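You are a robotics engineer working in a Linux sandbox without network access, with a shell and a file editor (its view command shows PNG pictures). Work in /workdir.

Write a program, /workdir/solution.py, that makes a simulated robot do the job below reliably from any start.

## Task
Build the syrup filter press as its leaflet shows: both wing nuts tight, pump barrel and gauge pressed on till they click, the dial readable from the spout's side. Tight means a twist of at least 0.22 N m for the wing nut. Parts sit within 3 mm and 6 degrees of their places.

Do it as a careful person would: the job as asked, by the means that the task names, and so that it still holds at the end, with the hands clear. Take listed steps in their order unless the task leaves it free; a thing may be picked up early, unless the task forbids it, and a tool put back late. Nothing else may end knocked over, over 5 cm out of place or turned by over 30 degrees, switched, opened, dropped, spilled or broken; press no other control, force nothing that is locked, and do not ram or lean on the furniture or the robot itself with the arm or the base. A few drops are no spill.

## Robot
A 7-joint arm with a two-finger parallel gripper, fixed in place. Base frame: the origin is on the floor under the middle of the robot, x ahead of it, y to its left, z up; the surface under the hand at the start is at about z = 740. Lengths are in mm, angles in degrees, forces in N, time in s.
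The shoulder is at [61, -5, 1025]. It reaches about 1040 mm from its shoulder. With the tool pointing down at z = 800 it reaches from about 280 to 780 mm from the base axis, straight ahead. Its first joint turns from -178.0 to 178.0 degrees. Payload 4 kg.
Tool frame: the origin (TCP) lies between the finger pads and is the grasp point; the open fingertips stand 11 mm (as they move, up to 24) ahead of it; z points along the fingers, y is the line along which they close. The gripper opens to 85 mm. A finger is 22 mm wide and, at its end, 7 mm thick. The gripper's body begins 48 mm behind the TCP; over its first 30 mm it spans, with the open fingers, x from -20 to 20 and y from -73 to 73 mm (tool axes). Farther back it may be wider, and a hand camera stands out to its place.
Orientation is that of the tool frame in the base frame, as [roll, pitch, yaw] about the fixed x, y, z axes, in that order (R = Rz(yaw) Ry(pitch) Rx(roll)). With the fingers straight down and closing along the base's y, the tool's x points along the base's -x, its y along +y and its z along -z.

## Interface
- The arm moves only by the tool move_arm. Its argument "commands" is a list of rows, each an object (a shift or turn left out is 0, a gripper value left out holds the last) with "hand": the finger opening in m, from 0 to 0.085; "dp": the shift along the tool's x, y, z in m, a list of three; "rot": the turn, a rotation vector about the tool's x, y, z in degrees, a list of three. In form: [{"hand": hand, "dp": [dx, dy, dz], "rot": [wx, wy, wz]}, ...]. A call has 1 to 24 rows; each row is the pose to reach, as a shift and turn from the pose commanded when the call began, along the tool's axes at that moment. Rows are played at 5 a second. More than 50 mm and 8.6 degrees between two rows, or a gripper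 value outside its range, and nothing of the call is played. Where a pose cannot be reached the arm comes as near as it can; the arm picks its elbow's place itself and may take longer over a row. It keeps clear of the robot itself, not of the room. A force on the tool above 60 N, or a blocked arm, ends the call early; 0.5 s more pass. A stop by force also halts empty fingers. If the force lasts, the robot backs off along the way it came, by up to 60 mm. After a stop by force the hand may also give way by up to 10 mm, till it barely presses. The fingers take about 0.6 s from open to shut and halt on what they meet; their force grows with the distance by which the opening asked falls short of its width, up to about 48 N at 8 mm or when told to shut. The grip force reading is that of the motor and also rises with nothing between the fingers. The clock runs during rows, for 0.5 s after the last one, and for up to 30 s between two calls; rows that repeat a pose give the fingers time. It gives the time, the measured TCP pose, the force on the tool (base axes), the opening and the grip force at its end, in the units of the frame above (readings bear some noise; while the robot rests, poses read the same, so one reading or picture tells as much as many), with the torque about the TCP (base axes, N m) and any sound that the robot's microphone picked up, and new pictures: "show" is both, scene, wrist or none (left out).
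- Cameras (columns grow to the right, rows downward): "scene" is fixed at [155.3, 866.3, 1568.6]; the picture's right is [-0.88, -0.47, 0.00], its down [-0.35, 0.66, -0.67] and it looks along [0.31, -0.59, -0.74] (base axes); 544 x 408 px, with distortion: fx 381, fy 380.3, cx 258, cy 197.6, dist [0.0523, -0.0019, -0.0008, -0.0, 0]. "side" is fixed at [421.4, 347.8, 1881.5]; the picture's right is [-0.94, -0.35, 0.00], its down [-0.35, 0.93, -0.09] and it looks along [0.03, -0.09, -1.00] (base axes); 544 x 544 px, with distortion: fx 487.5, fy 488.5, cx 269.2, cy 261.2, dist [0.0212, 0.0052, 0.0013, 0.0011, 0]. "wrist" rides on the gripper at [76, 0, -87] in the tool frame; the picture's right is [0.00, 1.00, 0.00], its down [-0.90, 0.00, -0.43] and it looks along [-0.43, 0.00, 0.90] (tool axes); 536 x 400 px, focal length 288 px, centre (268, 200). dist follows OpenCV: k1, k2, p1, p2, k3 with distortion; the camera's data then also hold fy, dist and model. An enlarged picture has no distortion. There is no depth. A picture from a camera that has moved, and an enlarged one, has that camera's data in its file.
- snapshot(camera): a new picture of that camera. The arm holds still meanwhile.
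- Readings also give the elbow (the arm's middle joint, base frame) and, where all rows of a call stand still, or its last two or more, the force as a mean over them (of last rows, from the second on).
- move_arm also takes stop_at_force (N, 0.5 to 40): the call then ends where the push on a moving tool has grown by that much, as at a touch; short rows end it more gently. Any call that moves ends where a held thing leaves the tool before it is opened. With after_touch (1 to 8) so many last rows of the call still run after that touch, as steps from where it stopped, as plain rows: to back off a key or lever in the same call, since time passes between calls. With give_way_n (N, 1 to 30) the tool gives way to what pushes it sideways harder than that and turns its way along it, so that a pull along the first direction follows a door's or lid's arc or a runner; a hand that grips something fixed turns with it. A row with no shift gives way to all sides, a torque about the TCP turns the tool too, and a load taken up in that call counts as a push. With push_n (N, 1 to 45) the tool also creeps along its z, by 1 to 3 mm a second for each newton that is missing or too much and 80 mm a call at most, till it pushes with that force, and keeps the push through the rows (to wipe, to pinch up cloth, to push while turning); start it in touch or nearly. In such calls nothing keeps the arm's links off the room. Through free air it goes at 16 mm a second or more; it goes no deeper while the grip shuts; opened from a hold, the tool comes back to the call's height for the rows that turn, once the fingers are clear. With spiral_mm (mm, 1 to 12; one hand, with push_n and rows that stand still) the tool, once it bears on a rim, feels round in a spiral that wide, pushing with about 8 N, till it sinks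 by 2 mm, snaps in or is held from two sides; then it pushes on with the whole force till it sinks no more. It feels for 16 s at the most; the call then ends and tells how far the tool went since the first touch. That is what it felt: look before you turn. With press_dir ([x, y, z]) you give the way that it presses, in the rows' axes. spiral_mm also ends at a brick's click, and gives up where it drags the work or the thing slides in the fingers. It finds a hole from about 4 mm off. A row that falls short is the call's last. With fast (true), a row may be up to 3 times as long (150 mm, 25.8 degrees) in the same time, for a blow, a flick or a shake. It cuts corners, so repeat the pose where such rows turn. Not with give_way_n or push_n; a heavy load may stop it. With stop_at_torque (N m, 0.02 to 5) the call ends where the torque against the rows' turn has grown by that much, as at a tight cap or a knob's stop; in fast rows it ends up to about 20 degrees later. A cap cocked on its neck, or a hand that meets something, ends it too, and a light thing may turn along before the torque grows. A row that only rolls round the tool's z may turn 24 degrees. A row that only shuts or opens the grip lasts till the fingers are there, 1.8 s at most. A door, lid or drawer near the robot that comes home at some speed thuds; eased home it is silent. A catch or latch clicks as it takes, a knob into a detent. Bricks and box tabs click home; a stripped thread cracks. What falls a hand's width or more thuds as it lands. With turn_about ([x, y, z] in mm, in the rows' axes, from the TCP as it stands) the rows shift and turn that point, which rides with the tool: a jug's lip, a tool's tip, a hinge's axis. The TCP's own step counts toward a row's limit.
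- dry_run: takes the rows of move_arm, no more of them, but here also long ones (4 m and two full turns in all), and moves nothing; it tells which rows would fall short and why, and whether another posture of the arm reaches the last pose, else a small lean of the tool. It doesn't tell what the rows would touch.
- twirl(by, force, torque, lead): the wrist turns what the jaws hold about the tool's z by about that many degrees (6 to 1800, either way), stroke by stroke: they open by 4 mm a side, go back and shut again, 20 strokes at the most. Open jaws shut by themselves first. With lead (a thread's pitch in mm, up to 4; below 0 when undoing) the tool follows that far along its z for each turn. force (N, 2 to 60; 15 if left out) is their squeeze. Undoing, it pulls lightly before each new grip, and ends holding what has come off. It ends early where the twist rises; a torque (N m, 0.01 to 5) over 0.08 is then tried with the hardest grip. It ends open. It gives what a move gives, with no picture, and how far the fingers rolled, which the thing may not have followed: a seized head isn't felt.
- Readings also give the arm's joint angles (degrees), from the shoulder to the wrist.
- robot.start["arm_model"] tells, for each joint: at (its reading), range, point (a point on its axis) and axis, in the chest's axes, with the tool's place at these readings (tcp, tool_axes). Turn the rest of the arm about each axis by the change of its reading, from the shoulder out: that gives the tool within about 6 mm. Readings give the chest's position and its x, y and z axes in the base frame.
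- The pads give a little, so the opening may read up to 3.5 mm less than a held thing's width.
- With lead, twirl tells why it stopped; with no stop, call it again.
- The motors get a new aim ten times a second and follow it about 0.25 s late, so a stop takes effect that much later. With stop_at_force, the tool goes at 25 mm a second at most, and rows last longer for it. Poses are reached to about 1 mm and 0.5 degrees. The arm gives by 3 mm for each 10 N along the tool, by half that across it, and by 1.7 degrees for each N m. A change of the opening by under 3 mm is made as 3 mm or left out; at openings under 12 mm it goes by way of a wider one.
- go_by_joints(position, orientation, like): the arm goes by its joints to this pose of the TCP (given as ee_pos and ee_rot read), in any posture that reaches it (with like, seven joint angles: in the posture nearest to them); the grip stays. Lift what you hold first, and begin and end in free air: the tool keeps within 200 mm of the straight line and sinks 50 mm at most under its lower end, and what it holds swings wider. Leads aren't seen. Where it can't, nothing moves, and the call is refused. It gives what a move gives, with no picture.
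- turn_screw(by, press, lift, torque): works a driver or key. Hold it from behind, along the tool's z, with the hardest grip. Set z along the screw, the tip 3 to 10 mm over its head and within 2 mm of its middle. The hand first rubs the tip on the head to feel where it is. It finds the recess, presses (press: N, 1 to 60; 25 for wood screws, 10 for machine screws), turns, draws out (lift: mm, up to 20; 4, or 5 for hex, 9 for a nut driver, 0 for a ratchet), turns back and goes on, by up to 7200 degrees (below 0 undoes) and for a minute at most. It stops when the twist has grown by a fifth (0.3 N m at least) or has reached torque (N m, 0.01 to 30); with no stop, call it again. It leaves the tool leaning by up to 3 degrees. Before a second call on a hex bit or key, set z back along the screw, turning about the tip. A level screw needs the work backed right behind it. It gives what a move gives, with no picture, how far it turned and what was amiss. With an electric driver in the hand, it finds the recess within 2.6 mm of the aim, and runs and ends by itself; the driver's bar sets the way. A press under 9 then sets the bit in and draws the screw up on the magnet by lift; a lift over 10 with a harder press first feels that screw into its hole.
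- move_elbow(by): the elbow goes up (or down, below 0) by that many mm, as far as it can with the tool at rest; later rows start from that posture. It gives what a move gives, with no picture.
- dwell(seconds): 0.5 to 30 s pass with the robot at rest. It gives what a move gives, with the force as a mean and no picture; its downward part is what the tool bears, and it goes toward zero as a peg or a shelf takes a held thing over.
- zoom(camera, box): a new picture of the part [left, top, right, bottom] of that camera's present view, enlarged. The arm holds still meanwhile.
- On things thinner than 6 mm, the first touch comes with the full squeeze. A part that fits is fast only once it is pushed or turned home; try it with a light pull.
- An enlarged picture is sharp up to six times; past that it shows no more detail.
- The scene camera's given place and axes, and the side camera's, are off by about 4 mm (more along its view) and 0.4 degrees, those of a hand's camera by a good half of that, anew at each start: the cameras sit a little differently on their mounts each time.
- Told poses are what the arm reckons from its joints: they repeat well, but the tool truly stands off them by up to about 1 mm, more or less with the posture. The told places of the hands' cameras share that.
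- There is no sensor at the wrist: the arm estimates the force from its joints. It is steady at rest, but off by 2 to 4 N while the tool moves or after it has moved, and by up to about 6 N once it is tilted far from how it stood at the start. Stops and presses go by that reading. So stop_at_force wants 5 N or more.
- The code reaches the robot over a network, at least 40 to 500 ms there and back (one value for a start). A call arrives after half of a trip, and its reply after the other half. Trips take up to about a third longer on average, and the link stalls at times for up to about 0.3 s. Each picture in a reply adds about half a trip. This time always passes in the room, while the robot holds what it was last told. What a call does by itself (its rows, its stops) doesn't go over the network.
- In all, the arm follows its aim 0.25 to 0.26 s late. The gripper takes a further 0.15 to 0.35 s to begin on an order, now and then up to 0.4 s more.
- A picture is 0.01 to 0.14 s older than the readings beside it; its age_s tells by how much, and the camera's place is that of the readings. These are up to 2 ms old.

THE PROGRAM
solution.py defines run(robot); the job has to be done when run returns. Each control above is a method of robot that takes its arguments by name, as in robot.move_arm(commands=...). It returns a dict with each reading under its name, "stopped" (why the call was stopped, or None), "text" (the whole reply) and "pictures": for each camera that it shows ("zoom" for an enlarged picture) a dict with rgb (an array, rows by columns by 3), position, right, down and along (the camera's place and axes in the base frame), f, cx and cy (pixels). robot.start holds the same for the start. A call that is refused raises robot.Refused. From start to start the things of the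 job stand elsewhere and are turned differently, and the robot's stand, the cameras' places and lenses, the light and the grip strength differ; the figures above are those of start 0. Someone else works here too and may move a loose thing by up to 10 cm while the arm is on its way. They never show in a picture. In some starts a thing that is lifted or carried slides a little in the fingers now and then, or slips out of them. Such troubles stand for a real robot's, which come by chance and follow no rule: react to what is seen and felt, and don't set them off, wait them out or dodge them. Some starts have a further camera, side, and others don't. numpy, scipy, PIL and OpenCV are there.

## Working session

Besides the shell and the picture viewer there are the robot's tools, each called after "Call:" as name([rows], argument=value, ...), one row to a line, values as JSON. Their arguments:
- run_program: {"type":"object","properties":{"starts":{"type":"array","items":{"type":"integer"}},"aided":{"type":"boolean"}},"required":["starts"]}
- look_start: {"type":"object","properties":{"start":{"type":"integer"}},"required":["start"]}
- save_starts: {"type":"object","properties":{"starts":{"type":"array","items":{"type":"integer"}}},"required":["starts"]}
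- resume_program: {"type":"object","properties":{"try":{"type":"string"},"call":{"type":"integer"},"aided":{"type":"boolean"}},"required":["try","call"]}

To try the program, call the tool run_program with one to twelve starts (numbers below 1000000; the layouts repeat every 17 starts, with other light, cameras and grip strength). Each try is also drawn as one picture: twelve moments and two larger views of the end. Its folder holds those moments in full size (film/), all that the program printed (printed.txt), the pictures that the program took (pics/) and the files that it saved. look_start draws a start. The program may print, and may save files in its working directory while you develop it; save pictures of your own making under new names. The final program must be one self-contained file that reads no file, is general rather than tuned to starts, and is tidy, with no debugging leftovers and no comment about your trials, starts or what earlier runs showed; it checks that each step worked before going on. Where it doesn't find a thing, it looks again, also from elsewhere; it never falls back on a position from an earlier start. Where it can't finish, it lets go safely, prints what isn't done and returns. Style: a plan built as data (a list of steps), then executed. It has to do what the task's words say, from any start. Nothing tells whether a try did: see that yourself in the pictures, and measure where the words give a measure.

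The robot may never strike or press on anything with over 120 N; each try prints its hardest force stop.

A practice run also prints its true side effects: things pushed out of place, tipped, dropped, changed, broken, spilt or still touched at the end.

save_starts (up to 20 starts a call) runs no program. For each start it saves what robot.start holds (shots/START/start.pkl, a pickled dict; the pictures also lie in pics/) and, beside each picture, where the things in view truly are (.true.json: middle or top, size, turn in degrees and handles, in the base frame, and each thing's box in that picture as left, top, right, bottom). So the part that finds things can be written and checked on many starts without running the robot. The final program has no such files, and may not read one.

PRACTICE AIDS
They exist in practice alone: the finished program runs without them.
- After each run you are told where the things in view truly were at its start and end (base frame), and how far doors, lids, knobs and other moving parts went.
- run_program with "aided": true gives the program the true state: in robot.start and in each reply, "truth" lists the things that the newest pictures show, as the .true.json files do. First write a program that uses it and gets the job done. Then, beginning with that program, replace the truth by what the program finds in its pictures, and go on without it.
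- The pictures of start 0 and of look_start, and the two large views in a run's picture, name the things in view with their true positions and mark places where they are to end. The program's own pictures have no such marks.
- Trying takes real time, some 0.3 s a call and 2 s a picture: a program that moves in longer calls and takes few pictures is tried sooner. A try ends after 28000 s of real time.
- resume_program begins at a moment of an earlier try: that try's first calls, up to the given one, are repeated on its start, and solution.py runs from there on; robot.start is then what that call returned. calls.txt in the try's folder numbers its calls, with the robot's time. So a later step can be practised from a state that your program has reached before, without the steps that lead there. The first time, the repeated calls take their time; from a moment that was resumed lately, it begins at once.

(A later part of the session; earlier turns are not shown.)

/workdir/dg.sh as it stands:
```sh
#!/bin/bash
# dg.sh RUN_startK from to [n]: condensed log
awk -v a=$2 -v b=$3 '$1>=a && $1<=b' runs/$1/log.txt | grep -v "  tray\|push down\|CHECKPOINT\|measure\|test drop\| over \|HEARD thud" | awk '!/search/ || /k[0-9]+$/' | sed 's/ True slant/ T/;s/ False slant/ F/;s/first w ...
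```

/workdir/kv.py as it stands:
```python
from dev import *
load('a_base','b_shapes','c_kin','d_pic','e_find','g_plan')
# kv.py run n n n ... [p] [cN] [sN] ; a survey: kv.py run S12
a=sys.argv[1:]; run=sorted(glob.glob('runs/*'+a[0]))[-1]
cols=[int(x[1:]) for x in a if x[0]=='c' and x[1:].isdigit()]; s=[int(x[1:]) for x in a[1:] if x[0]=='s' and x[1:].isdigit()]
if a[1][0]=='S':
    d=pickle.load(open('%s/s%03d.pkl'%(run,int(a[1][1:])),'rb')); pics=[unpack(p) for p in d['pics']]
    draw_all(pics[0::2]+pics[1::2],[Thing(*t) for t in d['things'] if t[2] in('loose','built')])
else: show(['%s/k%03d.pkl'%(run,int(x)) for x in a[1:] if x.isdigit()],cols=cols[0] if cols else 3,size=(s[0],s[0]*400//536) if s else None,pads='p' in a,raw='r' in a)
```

```bash
cd /workdir; python3 kv.py 023_start74 164 167 168 169 170 171 r; ./dg.sh 023_start74 2616 3400 | cut -c1-120
```

```text
 2616 search plunger 0.27 [483.7 108.2 861.5] 9.81 k245 k246
 2622 grip plunger 30 T 0.04 [1.4 0.0 99.5]
 2630 at grip None [-0.4 0.5 -0.2] [-1.3 0.1 1.5] room 68.31
 2631 gripped 29.60 47.00 [-1.2 0.2 1.6]
 2633 held plunger 0.59 [-20.0 0.4 -8.6] [-0.0 -14.6 -0.0] k249
 2644 held plunger 0.55 [-27.5 -0.2 -22.7] [0.3 -22.4 0.2] k252
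 2653 slide TOUCH [0.7 -0.0 12.6] [-0.8 1.6 -0.9]
 2671 spiral  [-0.3 -1.0 -5.4] [-3.3 -3.2 7.2]
 2672 slide None [-0.2 1.8 -4.8] [-1.9 0.9 2.1]
 2686 search plunger 0.22 [483.5 100.9 866.6] 1.02 k253 k254
 2701 search plunger 0.23 [478.2 101.6 873.4] 2.86 k255 k256
 2718 search plunger 0.25 [482.2 96.9 865.2] 3.68 k257 k258
 2753 stock s259 ['plunger']
 2776 search plunger 0.25 [479.1 102.8 872.9] 1.92 k260 k261
 2794 search plunger 0.20 [478.8 100.9 869.2] 2.10 k262 k263
 2811 search plunger 0.25 [479.1 101.2 873.8] 2.40 k264 k265
 2852 stock s266 []
 2874 search plunger 0.18 [486.1 104.3 869.2] 3.51 k267 k268
 2888 search plunger 0.25 [480.7 102.2 872.1] 0.92 k269 k270
 2907 search plunger 0.17 [480.9 109.2 863.8] 4.10 k271 k272
 2938 stock s273 ['plunger']
 2964 search plunger 0.18 [477.9 104.5 868.5] 2.20 k274 k275
 2979 search plunger 0.27 [480.0 97.5 874.3] 4.30 k276 k277
 2985 grip plunger 30 T 3.60 [0.5 -0.3 99.6]
 2993 at grip None [0.0 0.5 -0.3] [-0.9 -0.7 0.4] room 7.36
 2995 gripped 32.40 51.50 [-1.0 -0.6 0.8]
 2996 held plunger 0.48 [-34.3 0.0 -11.4] [0.4 -24.7 0.1] k280
 3005 TROUBLE the barrel is not where it was
 3015 held plunger 0.43 [-22.1 1.4 -16.1] [-0.6 -17.0 -0.4] k283
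 3020 down TOUCH [0.2 -0.0 -0.9] [-1.8 0.3 1.5] slant 44.90
 3031   gone plunger 0.25 [542.2 -161.8 797.1]
 3040 search barrel 0.11 [623.8 235.8 786.4] 108.35 k284 k285
 3055 search barrel 0.13 [451.6 198.5 825.7] 170.01 k286 k287
 3070 search barrel 0.03 [412.2 34.0 752.1] 3.60 k288 k289
 3104 stock s290 ['barrel']
 3141   gone barrel 0.59 [479.6 97.4 895.5]
 3151 search barrel 0.33 [476.9 94.3 865.5] 13.90 k291 k292
 3165 grip barrel 33 T 19.93 [-0.4 -0.4 69.3]
 3175 at grip None [-0.1 0.6 -0.3] [-0.9 -0.2 0.3] room 41.23
 3177 gripped 32.80 42.90 [-1.3 -0.2 0.7]
 3178    HEARD pop
 3178 held barrel 0.56 [0.0 0.2 1.0] [0.5 0.3 -0.0] k295
 3193 held barrel 0.57 [-0.2 0.0 0.4] [-0.1 0.2 -0.0] k298
 3201 slide TOUCH [0.7 0.0 4.5] [-0.6 0.3 -1.2]
 3208 search barrel 0.66 [480.0 100.8 867.2] 0.29 k299 k300
 3222 touch TOUCH [-0.2 0.2 1.7] [-0.6 -0.6 1.9]
 3224 push 10 [0.7 0.6 1.5] [-1.3 -0.7 10.4] 23.20
 3226 push 15 [0.8 0.2 0.8] [-2.4 -0.8 14.4] 23.60
 3228 push 20 [0.8 0.4 0.3] [-2.7 -1.0 19.5] 23.60
 3229 push 25 [1.0 0.4 -0.3] [-3.5 -1.0 25.0] 23.60
 3231    HEARD snap
 3231 push 30 [0.6 0.1 -4.5] [-5.9 -1.2 30.5] 24.00
 3234 up [-0.5 -0.2 12.3] [-0.3 -0.4 -2.0] 23.20
 3248 search plunger 0.40 [551.3 -244.3 756.9] 87.41 k303 k304
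 3254 grip plunger 30 T 20.00 [-0.3 10.6 94.6]
 3262 at grip None [1.0 0.6 1.8] [-0.8 -0.3 2.6] room 2.43
 3263 gripped 29.60 46.80 [-1.4 -0.4 4.3]
 3265 held plunger 0.55 [-0.5 0.9 0.0] [-0.1 -0.4 -0.1] k307
 3275 held plunger 0.53 [-0.5 -0.0 0.6] [-0.1 -0.0 0.0] k308
 3281 down TOUCH [-0.3 -0.1 -0.3] [-2.8 1.9 0.6] slant 66.90
```

View /workdir/v/m.png

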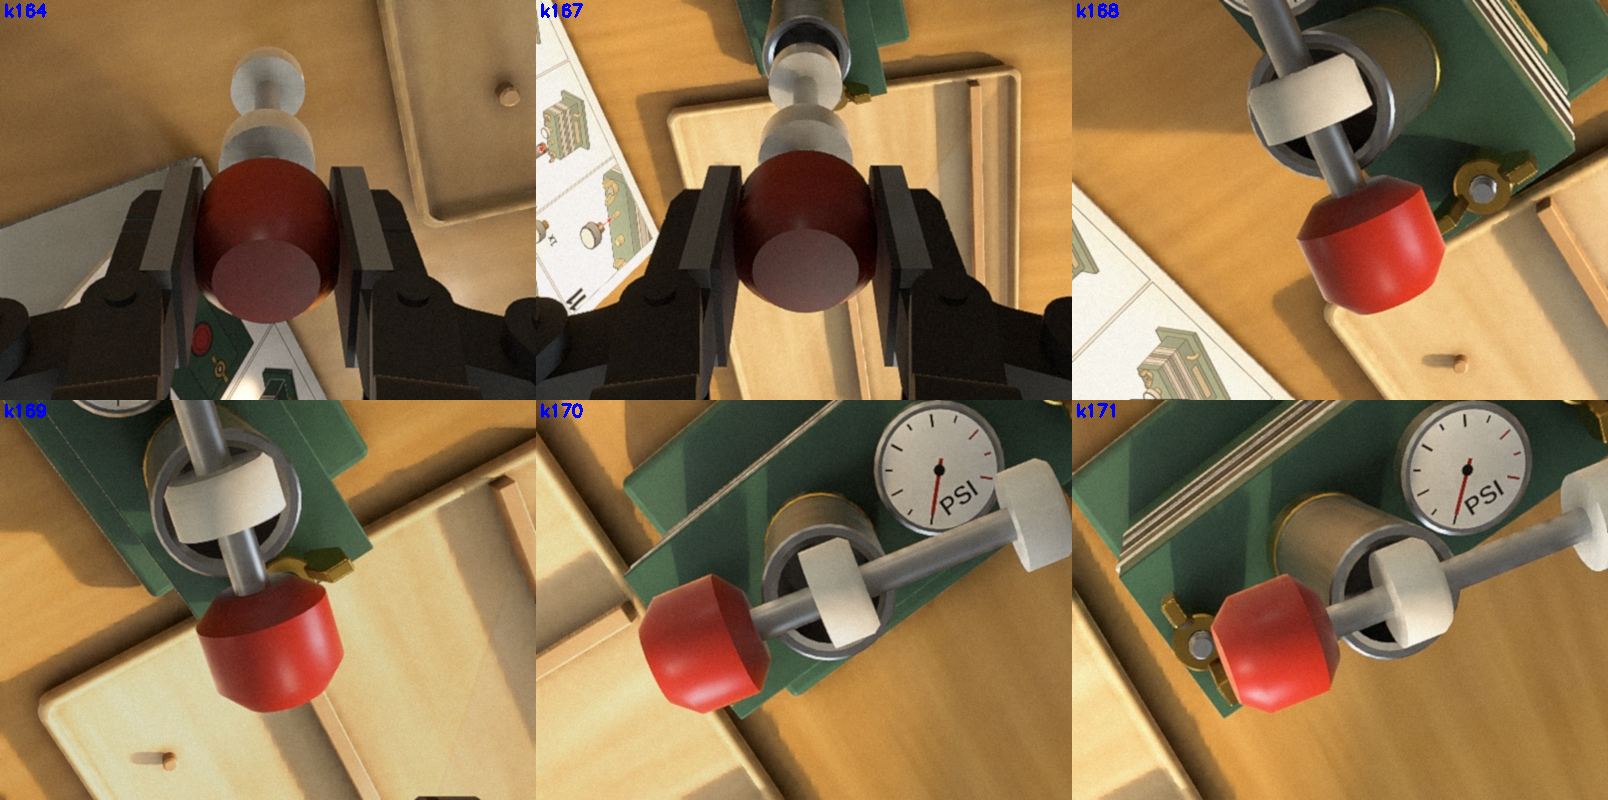

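```bash
cd /workdir; sed -n 280,312p src/h_hand.py; cat kv.py; awk '$1>=1616 && $1<=1730' runs/023_start74/log.txt | cut -c1-160
```

```text
        self.arm.grip(self.pinch.width + self.pinch.stroke)

    def is_handy(self, thing):
        """Whether a firm grip can take the thing on from its pose, to an attitude that is of use."""
        return any(choose_grip(self.arm, self.scene.relief(), thing, self.scene.resting(thing, attitudes))
                   for attitudes, firm in self.attitudes(thing) if firm or thing.tilt < 30)

    def resting_place(self):
        """A pose for the held thing at a free spot, upright and handy if that can be done; or else where it came from."""
        thing = self.held
        for attitudes, firm in self.attitudes(thing):
            frames, awkward = self.scene.resting(thing, attitudes), []
            while (self.pinch.firm or not firm) and (goal := self.choose_goal(frames)) is not None:
                again = any(apart(goal, origin)[0] < 35 and angle(goal[:3, 2], origin[:3, 2]) < 40 for origin in thing.origins)
                if not again and self.is_handy(Thing(thing.kind, goal)):
                    return goal
                awkward.append(goal)
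                frames = frames[(frames != goal).any((1, 2))]
            if awkward:
                return awkward[0]
        return thing.origins[-1]

    def set_down(self):
        goal = self.resting_place()
        self.travel(shift(z=LIFT) @ goal @ inverse(self.in_hand))
        self.measure_held()
        if not self.bring(shift(z=10) @ goal, stride=8, stop_at_force=10):
            self.bring(shift(z=-5) @ goal, stride=2, stop_at_force=5)
            log("down", why(), (self.arm.tool @ self.in_hand - goal)[:3, 3], self.arm.force, "slant", angle(self.arm.tool[:3, 2], -UP))
        self.let_go()
        self.go(above(self.arm.tool, 12), above(self.arm.tool, 60), stride=12)

    def recover(self):
from dev import *
load('a_base','b_shapes','c_kin','d_pic','e_find','g_plan')
# kv.py run n n n ... [p] [cN] [sN] ; a survey: kv.py run S12
a=sys.argv[1:]; run=sorted(glob.glob('runs/*'+a[0]))[-1]
cols=[int(x[1:]) for x in a if x[0]=='c' and x[1:].isdigit()]; s=[int(x[1:]) for x in a[1:] if x[0]=='s' and x[1:].isdigit()]
if a[1][0]=='S':
    d=pickle.load(open('%s/s%03d.pkl'%(run,int(a[1][1:])),'rb')); pics=[unpack(p) for p in d['pics']]
    draw_all(pics[0::2]+pics[1::2],[Thing(*t) for t in d['things'] if t[2] in('loose','built')])
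else: show(['%s/k%03d.pkl'%(run,int(x)) for x in a[1:] if x.isdigit()],cols=cols[0] if cols else 3,size=(s[0],s[0]*400//536) if s else None,pads='p' in a,raw='r' in a)
 1616 measure stand 0.82 [0.2 0.1 -0.5] [0.0 -0.0 -0.2] k158
 1616 measure barrel 0.66 [0.1 -1.2 -4.3] [-0.7 0.0 -0.6] k159
 1616 sits pump barrel [0.3 -1.4 0.3] 0.67 0.67
 1616 CHECKPOINT 12 call 756 cpu 292
 1616 ===== plunger
 1625 search plunger 0.50 [647.5 -143.0 741.1] 0.07 k160 k161
 1625   tray 0.48 [0.5 -0.2 -0.0]
 1625 sits plunger [166.8 -243.0 -138.8] 0.07 0.07
 1625 grip plunger 30 True slant 0.06 [0.0 0.0 99.6]
 1630 measure plunger 0.56 [-0.1 -0.1 -0.3] [-0.0 0.0 0.3] k162
 1630 grip plunger 30 True slant 0.05 [0.0 0.0 99.6]
 1633 measure plunger 0.54 [-0.1 0.4 -0.3] [0.1 -0.0 0.1] k163
 1638 at grip None [0.0 -0.5 -0.5] [-0.8 -0.2 0.4] room 76.50
 1640 gripped 29.60 47.20 [-1.4 -0.2 2.2]
 1641 held plunger 0.38 [-0.5 -0.0 0.2] [-0.3 -0.0 0.1] k164
 1648 measure stand 0.68 [-0.0 -0.6 0.4] [-0.2 -0.2 0.1] k165
 1648 measure barrel 0.65 [-0.4 0.9 0.3] [0.5 0.2 -0.1] k166
 1651 held plunger 0.21 [-34.3 -0.7 -13.0] [0.4 -25.9 0.1] k167
 1656 over [-0.3 -0.3 3.4] [0.1 0.2 0.1] [-0.4 -1.7 0.6]
 1660 slide TOUCH [-0.2 -2.2 18.8] [0.5 -3.8 2.3]
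 1677 spiral  [1.2 -1.0 18.2] [-3.7 -1.8 6.8]
 1679 slide TOUCH [1.7 1.9 16.8] [-0.1 -0.4 0.0]
 1696 spiral  [2.0 3.8 16.4] [-3.6 -1.8 6.9]
 1698 slide TOUCH [1.5 1.9 13.3] [-0.9 -1.1 -0.9]
 1715 spiral  [-2.4 1.6 9.8] [0.1 -3.1 8.2]
 1717 slide TOUCH [1.2 5.4 1.5] [-0.2 -0.8 1.4]
 1726 search plunger 0.15 [481.8 100.8 862.0] 13.63 k168 k169
```

```bash
cd /workdir; cat src/d_pic.py src/e_find.py
```

```text
# ---------------------------------------------------------------- pictures

# Each colour's range of: brightness, red against green, and blue against green; as logarithms, beside the table's.
COLOURS = {"white": ((0.12, -0.38, 0.32), (2.0, -0.12, 0.68)), "paper": ((-3.0, -0.8, 0.24), (2.0, -0.13, 0.75)),
           "pale": ((-0.3, -0.38, 0.25), (2.0, -0.1, 0.68)), "grey": ((-0.8, -0.38, 0.28), (0.85, -0.1, 0.68)),
           "dial": ((-0.8, -0.38, 0.32), (2.0, -0.12, 0.68)), "steel": ((-1.0, -0.38, 0.26), (2.0, -0.08, 0.68)),
           "black": ((-3.0, -0.42, 0.3), (0.0, -0.1, 0.75)), "green": ((-2.0, -0.78, 0.15), (0.8, -0.42, 0.5)),
           "red": ((-3.0, 0.4, -0.1), (0.5, 3.0, 0.8)), "brass": ((-2.0, -0.6, -3.0), (1.0, 0.3, -0.12)),
           "wood": ((-1.0, -0.18, 0.08), (0.8, 0.04, 0.3)), "bare": ((-1.5, -0.2, -0.17), (1.2, 0.14, 0.32))}
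LIGHT = {"white", "pale", "grey", "dial"}
NEUTRAL = LIGHT | {"steel", "black"}
USUAL_BRIGHTNESS = 4.9
EMPTY, HIDDEN, PLAIN = 100, 101, 102


class Picture:
    """A picture of the hand camera. Its screens, as (shape, frame, slack), are the hand and other things in the way."""

    def __init__(self, data, camera, hand=()):
        self.rgb, self.f = data["rgb"], data["f"]
        self.centre, self.size = np.array([data["cx"], data["cy"]]) - 0.5, np.array(self.rgb.shape[1::-1])
        self.camera, self.hand, self.screens = camera, list(hand), list(hand)
        red, green, blue = cv2.split(cv2.GaussianBlur(self.rgb.astype(np.float32), (0, 0), 0.8))
        total = red + green + blue + 60
        self.tones = cv2.merge([np.log(total), 4 * (red - green) / total, 2 * (red + green - 2 * blue) / total])
        self.hues = np.log(cv2.merge([green + 6, (red + 6) / (green + 6), (blue + 6) / (green + 6)]))
        self.foreign = np.ones_like(red)  # 1 at or next to anything that is not wood
        self.glare = np.zeros(red.shape, bool)

    def balance(self, table):
        """Refers the hues to the table's colour, and to the brightness that wood has in this picture."""
        self.hues[..., 1:] -= table
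        wood = np.abs(self.hues[..., 1]) + np.abs(self.hues[..., 2] - 0.05) < 0.2
        self.hues[..., 0] -= np.percentile(self.hues[wood, 0], 60) if wood.mean() > 0.03 else USUAL_BRIGHTNESS
        self.foreign = cv2.dilate(np.float32(~self.coloured("bare")), np.ones((7, 7)))
        self.glare = self.glare_on_brass()

    def glare_on_brass(self):
        """The overexposed patches that have brass around them."""
        count, patches = cv2.connectedComponents(np.uint8(self.rgb[..., :2].min(2) > 232))
        inner, outer = (cv2.dilate(np.float32(patches), np.ones((size, size))).astype(int) for size in (3, 7))
        around = outer * (inner == 0)
        brass = np.bincount(around.ravel(), self.coloured("brass").ravel(), count)
        return (brass > 0.3 * np.bincount(around.ravel(), minlength=count))[inner] & (inner > 0)

    def project(self, points):
        local = carry(inverse(self.camera), points)
        return self.centre + self.f * local[..., :2] / np.maximum(local[..., 2:], 1), local[..., 2]

    def ground(self, pixels, level):
        """Where the lines of sight through the pixels meet this level."""
        rays = np.c_[(pixels - self.centre) / self.f, np.ones(len(pixels))] @ self.camera[:3, :3].T
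        return self.camera[:3, 3] + rays * (level - self.camera[2, 3]) / np.minimum(rays[:, 2:], -0.05)

    def coloured(self, colour):
        found = cv2.inRange(self.hues, *COLOURS[colour]) > 0
        return found | self.glare if colour == "brass" else found

    def paint(self, canvas, points, value):
        """Fills the convex outline of the points."""
        pixels, depth = self.project(points)
        if (depth > 10).any():
            cv2.fillConvexPoly(canvas, cv2.convexHull(np.rint(pixels[depth > 10]).astype(np.int32)), value)

    def drawing(self, shape, frame):
        """Per pixel: the number in COLOURS of the shape's colour there, or one of EMPTY, HIDDEN and PLAIN."""
        canvas, numbers = np.full(self.rgb.shape[:2], EMPTY, np.uint8), {name: n for n, name in enumerate(COLOURS)}
        eye = carry(inverse(frame), self.camera[:3, 3])
        solids = sorted(shape.solids, key=lambda solid: -abs(solid.hull_points[:, 2].mean() - eye[2]))
        own = [(carry(frame, solid.hull_points), numbers.get(solid.colour, PLAIN)) for solid in solids]
        others = [(carry(place, solid.hull_points), HIDDEN) for other, place, _ in self.screens for solid in other.solids]
        heights = [points[:, 2].mean() for points, _ in own + others]
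        for number in np.argsort(sorted(heights[:len(own)]) + heights[len(own):], kind="stable"):
            self.paint(canvas, *(own + others)[number])
        marked = canvas.copy()
        for colour, outline, side in shape.marks:
            if side * (eye[2] - outline[0, 2]) > 0:
                self.paint(marked, carry(frame, outline), numbers.get(colour, PLAIN))
        return np.where(canvas == HIDDEN, canvas, marked)

    def evidence(self, colour):
        """1 where the picture has the colour, -1 where it has not, and 0 where a known thing may account for it."""
        mimics = {None, "paper", colour} | (NEUTRAL if colour in NEUTRAL else set())
        known = np.zeros(self.rgb.shape[:2], np.uint8)
        for shape, frame, _ in self.screens:
            for solid in shape.solids:
                if solid.colour in mimics:
                    self.paint(known, carry(frame, solid.hull_points), 1)
        result = (2 * self.coloured(colour) - 1).astype(np.float32) * (1 - cv2.dilate(known, np.ones((7, 7))))
        result[[0, -1]] = result[:, [0, -1]] = 0
        return result

    def shows(self, points):
        """Which points are inside the picture and not behind a screen."""
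        pixels, _ = self.project(points)
        shown = np.all((pixels > 3) & (pixels < self.size - 4), axis=1)
        for shape, frame, slack in self.screens:
            back = inverse(frame)
            shown[shown] = ~shape.hides(carry(back, self.camera[:3, 3]), carry(back, points[shown]), slack)
        return shown


def sample(image, pixels):
    pixels = pixels.astype(np.float32)
    return cv2.remap(image, pixels[..., 0], pixels[..., 1], cv2.INTER_LINEAR, borderMode=cv2.BORDER_REPLICATE)


# ---------------------------------------------------------------- fitting a shape to the edges in pictures

def nudge(step):
    return pose(step[:3]) @ spin(*step[3:])


def search_lines(shape, frame, picture, offsets):
    """Across each visible edge point: the point, the way across, the strength of the edges met, and the most to expect."""
    points, directions, plainness = shape.outline(carry(inverse(frame), picture.camera[:3, 3]))
    points, directions = carry(frame, points), directions @ frame[:3, :3].T
    sight = unit(points - picture.camera[:3, 3])
    across = np.cross(sight, directions)
    usable = picture.shows(points) & (length(across) > 0.25)
    if not usable.any():
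        return np.zeros((0, 3)), np.zeros((0, 3)), np.zeros((0, len(offsets))), np.zeros((0, 1))
    points, across, sight, plainness = points[usable], unit(across[usable]), sight[usable], plainness[usable, None]
    pixels, depth = picture.project(points[:, None] + offsets[:, None] * across[:, None])
    tangent = unit(picture.project(points + np.cross(across, sight))[0] - picture.project(points)[0])[:, None]
    normal = tangent[..., ::-1] * [1, -1]
    change = sum(sample(picture.tones, pixels + along * tangent + normal)
                 - sample(picture.tones, pixels + along * tangent - normal) for along in (-1.5, 0, 1.5)) / 3
    strength = length(change)
    peak = np.zeros(strength.shape, bool)
    peak[:, 1:-1] = (strength[:, 1:-1] >= strength[:, :-2]) & (strength[:, 1:-1] > strength[:, 2:])
    plausible = 0.25 + 0.75 * sample(picture.foreign, pixels) if shape.unlike_wood else 1
    return points, across, peak * plausible * plainness * strength ** 2 / (strength ** 2 + 0.08 ** 2), plainness


def nearest_peaks(strength, offsets, width):
    """For each place on each line: the edge that draws it most, and how strongly."""
    order = np.argsort(-strength, axis=1)[:, :8]
    places, weights = offsets[order], np.take_along_axis(strength, order, 1)
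    pull = weights[:, None] * np.exp(-0.5 * ((offsets[:, None] - places[:, None]) / width) ** 2)
    best = pull.argmax(2)
    return np.take_along_axis(places, best, 1), pull.max(2)


def fit(shape, guess, pictures, doubt, axes=np.eye(4), reach=6.0):
    """The pose near guess whose edges best meet those in the pictures, and the share of edges met.

    doubt is how far the guess may be off: three shifts and three turns in the given axes.
    """
    doubt = np.maximum(doubt, 1e-3)
    pivot = pose(carry(guess, shape.middle), axes[:3, :3])
    random = np.random.default_rng(0)
    moved, frame, quality = np.zeros(6), guess, 0.0
    fine = max(0.25, 0.7 * min(length(pivot[:3, 3] - picture.camera[:3, 3]) / picture.f for picture in pictures))
    for span, starts, scatter in ((reach, 60, 1.0), (reach / 2, 30, 0.4), (5 * fine, 1, 0), (4 * fine, 1, 0)):
        span = max(span, 4 * fine)
        offsets = np.linspace(-span, span, 81)
        found = [search_lines(shape, frame, picture, offsets) for picture in pictures]
        points, across, strength, expected = map(np.vstack, zip(*found))
        if len(points) < 15:
            return frame, 0.0
        levers = points - pivot[:3, 3] - axes[:3, :3] @ moved[:3]
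        slopes = np.hstack([across @ axes[:3, :3], np.radians(np.cross(levers, across) @ axes[:3, :3])])
        steps = random.normal(size=(starts, 6)) * doubt * scatter
        steps[0] = 0
        lines = np.arange(len(points))
        for width in np.geomspace(max(span / 5, fine), max(span / 20, fine), 3):
            places, pull = nearest_peaks(strength, offsets, width)
            stiffness = 8 * (width / doubt) ** 2
            for _ in range(5):
                spot = np.clip(np.rint((steps @ slopes.T + span) * 40 / span).astype(int), 0, 80)
                weights = pull[lines, spot]
                normal = (weights[:, None] * slopes.T) @ slopes + np.diag(stiffness)
                aim = (weights * places[lines, spot]) @ slopes - stiffness * moved
                steps = np.linalg.solve(normal, aim[..., None])[..., 0]
        best = np.argmax(weights.sum(1) - 4 * (((moved + steps) / doubt) ** 2).sum(1))
        moved, quality = moved + steps[best], weights[best].sum() / expected.sum()
        frame = pivot @ nudge(moved) @ inverse(pivot) @ guess
    return frame, quality


# ---------------------------------------------------------------- finding a thing in pictures

UPRIGHT, LYING, ON_END, OVERTURNED, ABOUT = np.eye(4), spin(x=90), spin(y=90), spin(x=180), spin(z=180)
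PLATE_ATTITUDES = [UPRIGHT, spin(y=25), spin(y=55), spin(x=35), spin(x=65), LYING]
ATTITUDES = {"pad": PLATE_ATTITUDES, "frame": PLATE_ATTITUDES, "waffle": PLATE_ATTITUDES,
             "head": [*PLATE_ATTITUDES, ON_END],
             "nut": [UPRIGHT, LYING, LYING @ spin(z=20), LYING @ spin(z=-20), spin(x=118), OVERTURNED, spin(y=53)],
             "gauge": [spin(x=tilt) for tilt in (0, 28, 56, 90, 120, 150, 180)],
             "barrel": [spin(x=tilt) for tilt in (0, 45, 70, 90, 110, 135, 180)],
             "plunger": [spin(x=tilt) for tilt in (0, 45, 70, 90, 110, 180)]}
# How much of a thing has to show for it to be fully believed, where that is less than usual.
MOSTLY_HIDDEN = {"plunger": 0.45, "leaflet": 0.4, "pad tray": 0.4, "plate tray": 0.4}
# The turns that leave a thing looking nearly the same.
TWINS = {"stand": [ABOUT], "head": [ABOUT, shift(z=15) @ OVERTURNED, shift(z=15) @ OVERTURNED @ ABOUT]}


def table_hue(pictures):
    """The colour of the table top, which is the yellowest large surface in view."""
    hues = np.vstack([picture.hues[::4, ::4, 1:].reshape(-1, 2) for picture in pictures])
    return np.median(hues[(hues[:, 1] < -0.38) & (hues[:, 0] < 0.35)], axis=0)


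def level_axes(frame):
    """Axes with z up and x along the thing's own x, or across its axis if it lies on its side."""
    x = frame[:3, 0] if abs(frame[2, 2]) > 0.85 else np.cross(frame[:3, 2], UP)
    return spin(z=heading(x))


def agreement(shape, frame, pictures):
    """The share of the shape's pixels that have the right colour, that of bare wood around it, and the former's number."""
    right, drawn, bare, around = 30, 60, 1, 1
    for picture in pictures:
        drawing = picture.drawing(shape, frame)
        inner = cv2.erode(drawing, np.ones((3, 3))) == cv2.dilate(drawing, np.ones((3, 3)))
        for number, colour in enumerate(COLOURS):
            pixels = inner & (drawing == number)
            if pixels.any():
                credit = np.float32(picture.coloured(colour))
                if colour in LIGHT:  # it may lie in a shadow or catch the light
                    credit = np.maximum(credit, 0.65 * picture.coloured("steel"))
                elif colour == "steel":  # an upright side mirrors the table
                    credit = np.maximum(credit, 0.9 * abs(frame[2, 2]))
                right += cv2.dilate(credit, np.ones((3, 3)))[pixels].sum()
                drawn += pixels.sum()
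        own = np.uint8((drawing != EMPTY) & (drawing != HIDDEN))
        band = (cv2.dilate(own, np.ones((21, 21))) > cv2.dilate(own, np.ones((7, 7)))) & (drawing == EMPTY)
        bare, around = bare + picture.coloured("bare")[band].sum(), around + band.sum()
    return right / drawn, bare / around, right


def share_shown(shape, frame, pictures):
    """How much of the shape, its underside apart, shows in one picture or another."""
    points = carry(frame, shape.skin(20))
    points = points[points[:, 2] > points[:, 2].min() + 4]
    return np.mean(np.any([picture.shows(points) for picture in pictures], axis=0))


def dial_up(frame, picture):
    """The gauge's pose turned about its axis as its red needle shows, if that does show."""
    turns = np.arange(0, 360, 1.0)
    spokes = np.array([ring(radius, 28.7, count=360) for radius in np.arange(5, 11.5, 0.5)])
    redness = sample(picture.hues, picture.project(carry(frame, spokes))[0])[..., 1]
    redness = np.median(redness - np.median(redness), axis=0)
    offsets = wrap(turns - turns[redness.argmax()])
    weights = np.maximum(0, redness - redness.max() / 3) * (np.abs(offsets) < 20)
    if redness.max() > 0.12 and angle(frame[:3, 2], picture.camera[:3, 3] - frame[:3, 3]) < 65:
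        return frame @ spin(z=turns[redness.argmax()] + np.average(offsets, weights=weights) - NEEDLE)
    return frame


def tray_guesses(plates):
    """The tray poses that put the most of these plates into its slots."""
    if not plates:
        return np.zeros((0, 4, 4))
    frames = np.array([pose([*plate.middle[:2], TABLE]) @ spin(z=heading(plate.frame[:3, 0]) + turn) @ shift(slot, 42)
                       for plate in plates for turn in (90, -90) for slot in (-132, -44, 44, 132)])
    corners = frames[:, :2] @ np.array([[170, 130, 0, 1], [-170, 130, 0, 1]]).T
    same = np.abs(corners[:, None] - corners).max((2, 3)) < 25
    distinct = ~np.tril(same, -1).any(1)
    return frames[distinct & (same.sum(1) >= same.sum(1).max() - 1)]


class Search:
    """Looks for one kind of thing: first by its colours, then by its edges."""

    def __init__(self, kind, shape, pictures, relief):
        self.kind, self.shape, self.pictures, self.relief = kind, shape, pictures, relief
        self.random, self.evidence = np.random.default_rng(0), {}
        for picture in pictures:
            maps = {colour: picture.evidence(colour) for colour in self.shape.patches()}
            floor = np.minimum(0, np.max(list(maps.values()), axis=0))  # one of its colours may hide another
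            for colour, (_, normals) in self.shape.patches().items():
                blur = 0.4 * np.sqrt(length(normals).mean()) / self.pixel_size(picture)
                evidence = np.maximum(maps[colour], floor)
                if colour == "steel":  # it may mirror any colour
                    evidence = np.maximum(evidence, -0.15)
                self.evidence[picture, colour] = cv2.GaussianBlur(evidence, (0, 0), blur)

    def pixel_size(self, picture):
        return (picture.camera[2, 3] - TABLE) / picture.f

    def near(self, place):
        """The pictures that may show a thing at this place."""
        return [picture for picture in self.pictures
                if np.all(np.abs(picture.project(place)[0] - picture.size / 2)
                          < picture.size / 2 + self.shape.radius / self.pixel_size(picture))]

    def blobs(self, allowed):
        """Patches of the thing's colours of about the right size, as (colour, picture, pixel, place)."""
        found = []
        for (picture, colour), evidence in self.evidence.items():
            _, _, stats, middles = cv2.connectedComponentsWithStats(np.uint8(evidence > 0.2))
            normals = self.shape.patches()[colour][1]
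            expected = np.array([length(normals).sum() / 4, 1 + normals[:, 2].clip(0).sum()])  # on average; from above
            sizes = stats[1:, [cv2.CC_STAT_AREA]] * self.pixel_size(picture) ** 2 / expected
            found += [(np.abs(np.log(size)).min(), colour, picture, pixel, place)
                      for size, pixel, place in zip(sizes, middles[1:], picture.ground(middles[1:], TABLE + 20))
                      if size[0] > 0.08 and size.min() < 6 and allowed(place)]
        kept = []
        for _, colour, *blob in sorted(found, key=lambda blob: blob[0]):
            others = [other[3] for other in kept if other[0] == colour]
            if len(others) < 12 and all(length(other - blob[2]) > 0.4 * self.shape.radius for other in others):
                kept.append((colour, *blob))
        return kept

    def explained(self, frames, pictures):
        """For each pose, the number of pixels in the right colour, less that in a wrong one."""
        total = np.zeros(len(frames))
        for picture in pictures:
            local = (inverse(picture.camera) @ frames).astype(np.float32)
            eyes = -np.einsum("nij,ni->nj", local[:, :3, :3], local[:, :3, 3])
            column, row = picture.centre.tolist()
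            for colour, (points, normals) in self.shape.patches().items():
                x, y, z = (local[:, :3, :3] @ points.T + local[:, :3, 3:]).transpose(1, 0, 2)
                scale = np.float32(picture.f) / np.maximum(z, 20)
                areas = np.maximum(0, eyes @ normals.T - (points * normals).sum(1)) * scale * scale * scale / picture.f
                values = cv2.remap(self.evidence[picture, colour], column + scale * x, row + scale * y, cv2.INTER_LINEAR)
                total += np.einsum("ij,ij->i", areas, values)
        return total

    def likeness(self, frame, pictures):
        colours, bare, _ = agreement(self.shape, frame, pictures)
        shown = share_shown(self.shape, frame, pictures) / MOSTLY_HIDDEN.get(self.kind, 0.8)
        return colours ** 3 * min(1, shown) ** 2 * min(1, 1.25 * bare)

    def likeliest(self, frames, count):
        return list(frames[np.argsort(-self.explained(frames, self.pictures))[:count]]) if len(frames) else []

    def floors(self, picture, pixel):
        """The levels on which a thing at this pixel may lie: the table or a tray, and whatever else is behind it."""
        if self.kind not in ATTITUDES:
            return [TABLE]
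        levels = TABLE + np.arange(124, 20, -4)
        behind = [level for level in levels if self.relief.height(picture.ground(pixel[None], level))[0] >= level]
        return [TABLE + 8, *behind[:1]]

    def rough(self, colour, picture, pixel, attitude, floor, pictures):
        """The best pose in this attitude with that colour near the pixel, by colours alone, and what it explains."""
        shape, random = self.shape, self.random
        points, normals = shape.patches()[colour]
        centred = attitude @ pose(-np.average(points, 0, np.maximum(1e-6, normals @ attitude[2, :3])))
        height = floor - carry(centred, shape.corners)[:, 2].min()
        best = np.array([[*picture.ground(pixel[None], height)[0, :2], 0.0]])
        for count, stray, turn in ((300, 0.2, 360), (160, 0.2, 20), (120, 0.1, 10), (80, 0.05, 5), (60, 0.02, 2)):
            trials = best[random.integers(len(best), size=count)]
            trials = np.vstack([best, trials + random.normal(size=(count, 3)) * [*[stray * shape.radius] * 2, turn]])
            frames = np.tile(np.eye(4), (len(trials), 1, 1))
            frames[:, :3, :3] = Rotation.from_euler("z", trials[:, 2:], degrees=True).as_matrix()
            frames[:, :3, 3] = np.c_[trials[:, :2], np.full(len(trials), height)]
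            areas = self.explained(frames @ centred, pictures)
            order = np.argsort(-areas)
            best = trials[order[:count // 20]]
        return frames[order[0]] @ centred, areas[order[0]]

    def guesses(self, allowed):
        """Rough poses that the colours suggest, the most promising first."""
        found = []
        for colour, picture, pixel, place in self.blobs(allowed):
            pictures = self.near(place)
            tries = [self.rough(colour, picture, pixel, attitude, floor, pictures)
                     for floor in self.floors(picture, pixel) for attitude in ATTITUDES.get(self.kind, [UPRIGHT])]
            most = max(area for _, area in tries)
            found += [(self.likeness(frame, pictures) * area / most, frame) for frame, area in tries
                      if area > 0.6 * most > 0 and allowed(carry(frame, self.shape.middle))]
        found.sort(key=lambda guess: -guess[0])
        return [frame for promise, frame in found[:8] if promise > 0.25 * found[0][0]]

    def sharpened(self, frame):
        """The pose fitted to the edges, its merit, and how much of the pictures it accounts for."""
        shape, stray = self.shape, np.clip(self.shape.radius / 15, 2, 8)
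        pictures, axes = self.near(carry(frame, shape.middle)), level_axes(frame)
        if not pictures:
            return frame, 0.0, 0.0
        doubt = np.array([stray, stray, 6, 6, 6, 6] if self.kind in ATTITUDES else [stray, stray, 0.5, 0.1, 0.1, 3])
        frame = fit(shape, frame, pictures, doubt, axes, reach=2.5 * stray)[0]
        frame = max((frame @ twin for twin in [UPRIGHT, *TWINS.get(self.kind, [])]),
                    key=lambda twin: agreement(shape, twin, pictures)[0])
        frame, edges = fit(shape, frame, pictures, doubt / 2, axes, reach=stray)
        return frame, edges * self.likeness(frame, pictures), agreement(shape, frame, pictures)[2] / len(pictures)
```

```bash
cd /workdir; cat dev.py x_dev.py; python3 kv.py 023_start74 164 167 249 252 280 283
```

```text
import glob,pickle,sys,time
import numpy as np, cv2
np.set_printoptions(precision=2,suppress=True,linewidth=170)
def load(*names):
    g=sys.modules['__main__'].__dict__
    for n in names: exec(compile(open(f'/workdir/src/{n}.py').read(),n,'exec'),g)
def datasets():
    out={}
    for f in sorted(glob.glob('/workdir/runs/00[67]_*/data.pkl')):
        out[int(f.split('start')[1].split('/')[0])]=f
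    return dict(sorted(out.items()))
def data(f):
    d=pickle.load(open(f,'rb'))
    for p in d['pics']: p['rgb']=cv2.imdecode(p['png'],1)
    return d
def sheet(ims,out='/workdir/v/m.png',cols=4,size=None):
    if size: ims=[cv2.resize(i,size,interpolation=cv2.INTER_AREA) for i in ims]
    h=max(i.shape[0] for i in ims); w=max(i.shape[1] for i in ims)
    ims=[cv2.copyMakeBorder(i if i.ndim==3 else cv2.merge([i]*3),0,h-i.shape[0],0,w-i.shape[1],0) for i in ims]
    while len(ims)%cols: ims.append(ims[0]*0)
    cv2.imwrite(out,np.vstack([np.hstack(ims[i:i+cols]) for i in range(0,len(ims),cols)])[...,::-1])
def rect(p,O,X,Y,w,h,s):
    u,v=np.meshgrid((np.arange(int(w*s))/s-w/2),(h/2-np.arange(int(h*s))/s))
    P=np.array(O)+u[...,None]*np.array(X)+v[...,None]*np.array(Y)
    q=(P-p['position'])@np.array([p['right'],p['down'],p['along']]).T
    im=cv2.remap(p['rgb'],(p['cx']-.5+p['f']*q[...,0]/q[...,2]).astype('f4'),(p['cy']-.5+p['f']*q[...,1]/q[...,2]).astype('f4'),cv2.INTER_CUBIC)
    for x in np.arange(-(w//10)*5,w/2,5):
        for y in np.arange(-(h//10)*5,h/2,5):
            cv2.circle(im,(int((x+w/2)*s),int((h/2-y)*s)),2 if x%10==0 and y%10==0 else 1,(0,0,255) if x and y else (255,0,0),-1)
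    return im
NAMES={'filter press stand':'stand','filter pad':'pad','open frame':'frame','waffle plate':'waffle','head plate':'head','wing nut':'nut','pressure gauge':'gauge','pump barrel':'barrel','pump plunger':'plunger','filter press leaflet':'leaflet','press plate tray':'tray','filter pad tray':'tray'}
def G(): return sys.modules['__main__']
def truepose(t):
    g=G(); k=NAMES[t['name']]
    R=g.spin(z=t['yaw'])@g.spin(x=90 if t['tilt']>60 else 0)
    return g.pose(t['centre'])@R@g.pose(-g.SHAPES[k].middle)
def overlay(pic,items,crop=None,scale=1):
    g=G(); im=cv2.resize(pic.rgb,None,fx=scale,fy=scale,interpolation=cv2.INTER_CUBIC); allp=[]
    for shape,frame,col in items:
        pts,_,_=shape.outline(g.carry(g.inverse(frame),pic.camera[:3,3])); pts=g.carry(frame,pts); pts=pts[pic.shows(pts)]
        px=(pic.project(pts)[0]+.5)*scale-.5; allp.append(px)
        for u,v in px: cv2.circle(im,(int(round(u*8)),int(round(v*8))),5,col,-1,cv2.LINE_AA,3)
    if crop:
        px=np.vstack(allp)
        if len(px):
            a=np.maximum(px.min(0)-crop,0).astype(int); b=(px.max(0)+crop).astype(int); im=im[a[1]:b[1],a[0]:b[0]]
    return im
def unpack(d):
    g=G(); w=round(d['width'])
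    p=g.Picture(dict(rgb=cv2.imdecode(d['png'],1),f=d['f'],cx=d['centre'][0]+.5,cy=d['centre'][1]+.5),d['camera'],[(g.fingers(w),d['tool'],1.0),(g.hand(w,True),d['tool'],2.0)])
    p.screens=p.hand+[(g.SHAPES[k],F,m) for k,F,m in d['screens']]; p.balance(d["hue"][-2:])
    return p
def kept(f):
    d=pickle.load(open(f,'rb')); return unpack(d),d
def show(files,cols=3,size=None,pads=False,raw=False):
    g=G(); ims=[]
    for f in files:
        p,d=kept(f); im=overlay(p,[(g.SHAPES[d['kind']],d['frame'],(255,0,0))] if d['kind'] and not raw else [])
        if pads: p.screens=[]; p.rgb=im; im=overlay(p,[(g.finger_pads(d['width']),d['tool'],(0,255,0))])
        cv2.putText(im,f[-8:-4],(4,16),0,.55,(0,0,255),2); ims.append(im)
    sheet(ims,cols=cols,size=size)
def told(p,C=np.eye(4)):
    g=G(); return g.Picture(p,g.pose(p['position'],g.Rotation.from_matrix(np.transpose([p['right'],p['down'],p['along']])).as_matrix())@C)
def draw_all(pics,things,cols=5,size=(400,298),out='/workdir/v/m.png'):
    g=G(); ims=[]
    for p in pics:
        sc=p.screens; p.screens=[]; im=overlay(p,[(t.shape,t.frame,(255,0,255) if 'tray' in t.kind else (0,0,255) if t.kind=='leaflet' else (255,0,0)) for t in things]); p.screens=sc
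        for t in things:
            px,z=p.project(t.middle)
            if z>0 and np.abs(px).max()<1000: cv2.putText(im,t.kind,(int(px[0])-20,int(px[1])),0,.6,(0,255,255),2)
        ims.append(im)
    sheet(ims,cols=cols,size=size,out=out)
import pickle as _pk, time as _tm
_B=[None]
def log(*a):
    def f(x):
        if isinstance(x,np.ndarray): return '['+' '.join('%.1f'%v for v in x.ravel())+']'
        if isinstance(x,(float,np.floating)): return '%.2f'%x
        return str(x)
    open('log.txt','a').write('%5.0f '%(_B[0].arm.reading['clock'] if _B[0] else 0)+' '.join(map(f,a))+'\n')
_N=[0]
def _name(s): return next((k for k,v in SHAPES.items() if v is s),'')
def _pack(picture):
    return dict(png=cv2.imencode('.jpg',picture.rgb,[1,96,cv2.IMWRITE_JPEG_SAMPLING_FACTOR,cv2.IMWRITE_JPEG_SAMPLING_FACTOR_444])[1],f=picture.f,centre=picture.centre,camera=picture.camera,tool=picture.hand[0][1] if picture.hand else np.eye(4),width=_B[0].arm.width,hue=_B[0].arm.hue,
       screens=[(_name(s),F,m) for s,F,m in picture.screens if _name(s)])
def keep(picture,shape,frame):
    _N[0]+=1
    _pk.dump(dict(_pack(picture),kind=_name(shape),frame=frame,clock=_B[0].arm.reading['clock']),open('k%03d.pkl'%_N[0],'wb'))
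    with open('log.txt','rb+') as f: f.seek(-1,2); f.write(b' k%d\n'%_N[0])
def keep_all(pictures,scene):
    _N[0]+=1
    _pk.dump(dict(pics=[_pack(p) for p in pictures],things=[(t.kind,t.frame,t.state) for t in scene.things]),open('s%03d.pkl'%_N[0],'wb')); log('stock s%d'%_N[0],[t.kind for t in scene.things if t.state==MISSING])
_CALLS=[0]
_call=Arm.call
def _counted(self,control,**a):
    r=_call(self,control,**a); _CALLS[0]+=1
    if r.get('heard'): log('   HEARD',r.get('heard'))
    s=r.get('stopped')
    if s and why(s)!='TOUCH' and control!='twirl' and 'spiral_mm' not in a: log('   STOP',control,s[:150])
    return r
Arm.call=_counted
Arm.force=property(lambda s:np.array(s.reading['contact_force']))
def why(s=0):
    s=_B[0].arm.reading.get('stopped') if s==0 else s
    return 'TOUCH' if s and 'as much as was asked' in s else s
def dev_start(b): _B[0]=b
def checkpoint(h,name):
    a=h.arm; th=h.scene.things
    st=dict(things=[(t.kind,t.frame,t.state) for t in th],mount=a.mount,hue=a.hue,opening=a.opening,reading={k:v for k,v in a.reading.items() if k not in('pictures','truth','text','arm_model')},
        view=dict(shape=a.view.rgb.shape,f=a.view.f,cx=a.view.centre[0]+.5,cy=a.view.centre[1]+.5),chain=a.chain.__dict__,held=th.index(h.held) if h.held else None,in_hand=h.in_hand,pinch=h.pinch.__dict__ if h.pinch else None,calls=_CALLS[0],
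        parts={PLAN.index(s):th.index(t) for s,t in h.parts.items()})
    _pk.dump(st,open('cp_%s.pkl'%name,'wb')); log('CHECKPOINT',name,'call',_CALLS[0],'cpu %.0f'%_tm.process_time())
def restore(robot,blob):
    import zlib,base64
    st=_pk.loads(zlib.decompress(base64.b64decode(blob)))
    _init=Arm.__init__; Arm.__init__=lambda s,r:None; h=Builder(robot); Arm.__init__=_init; a=h.arm; _B[0]=h
    a.robot=robot; a.reading=dict(st['reading']); a.reading.update(robot.start); a.chain=Chain.__new__(Chain); a.chain.__dict__=st['chain']; a.opening=st['opening']; a.mount=st['mount']; a.hue=st['hue']; a.aim=a.tool; a.clicks=0
    a.view=Picture(dict(st['view'],rgb=np.zeros(st['view']['shape'],'u1')),np.eye(4))
    th=h.scene.things
    for t,(k,F,s) in zip(th,st['things']): t.frame,t.state=F,s
    h.held=None if st['held'] is None else th[st['held']]; h.in_hand=st['in_hand']; h.pinch=Pinch(**st['pinch']) if st['pinch'] else None; _CALLS[0]=st['calls']
    h.parts={PLAN[i]:th[j] for i,j in st['parts'].items()}; h.finished={s for s in list(h.parts)[:-1]}
    return h

_rec=Handler.recover; _T=[0]
def _recover(self):
    _rec(self); _T[0]+=1; checkpoint(self,'t%d'%_T[0])
Handler.recover=_recover
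def go_on(builder,first,last=99):
    for step in PLAN[first:last]:
        log("=====",step.name); problem=attempt(builder,builder.perform,step)
        if problem: print('stopped at',step.name,problem); return
        checkpoint(builder,PLAN.index(step)+1)
    attempt(builder,builder.leave)
```

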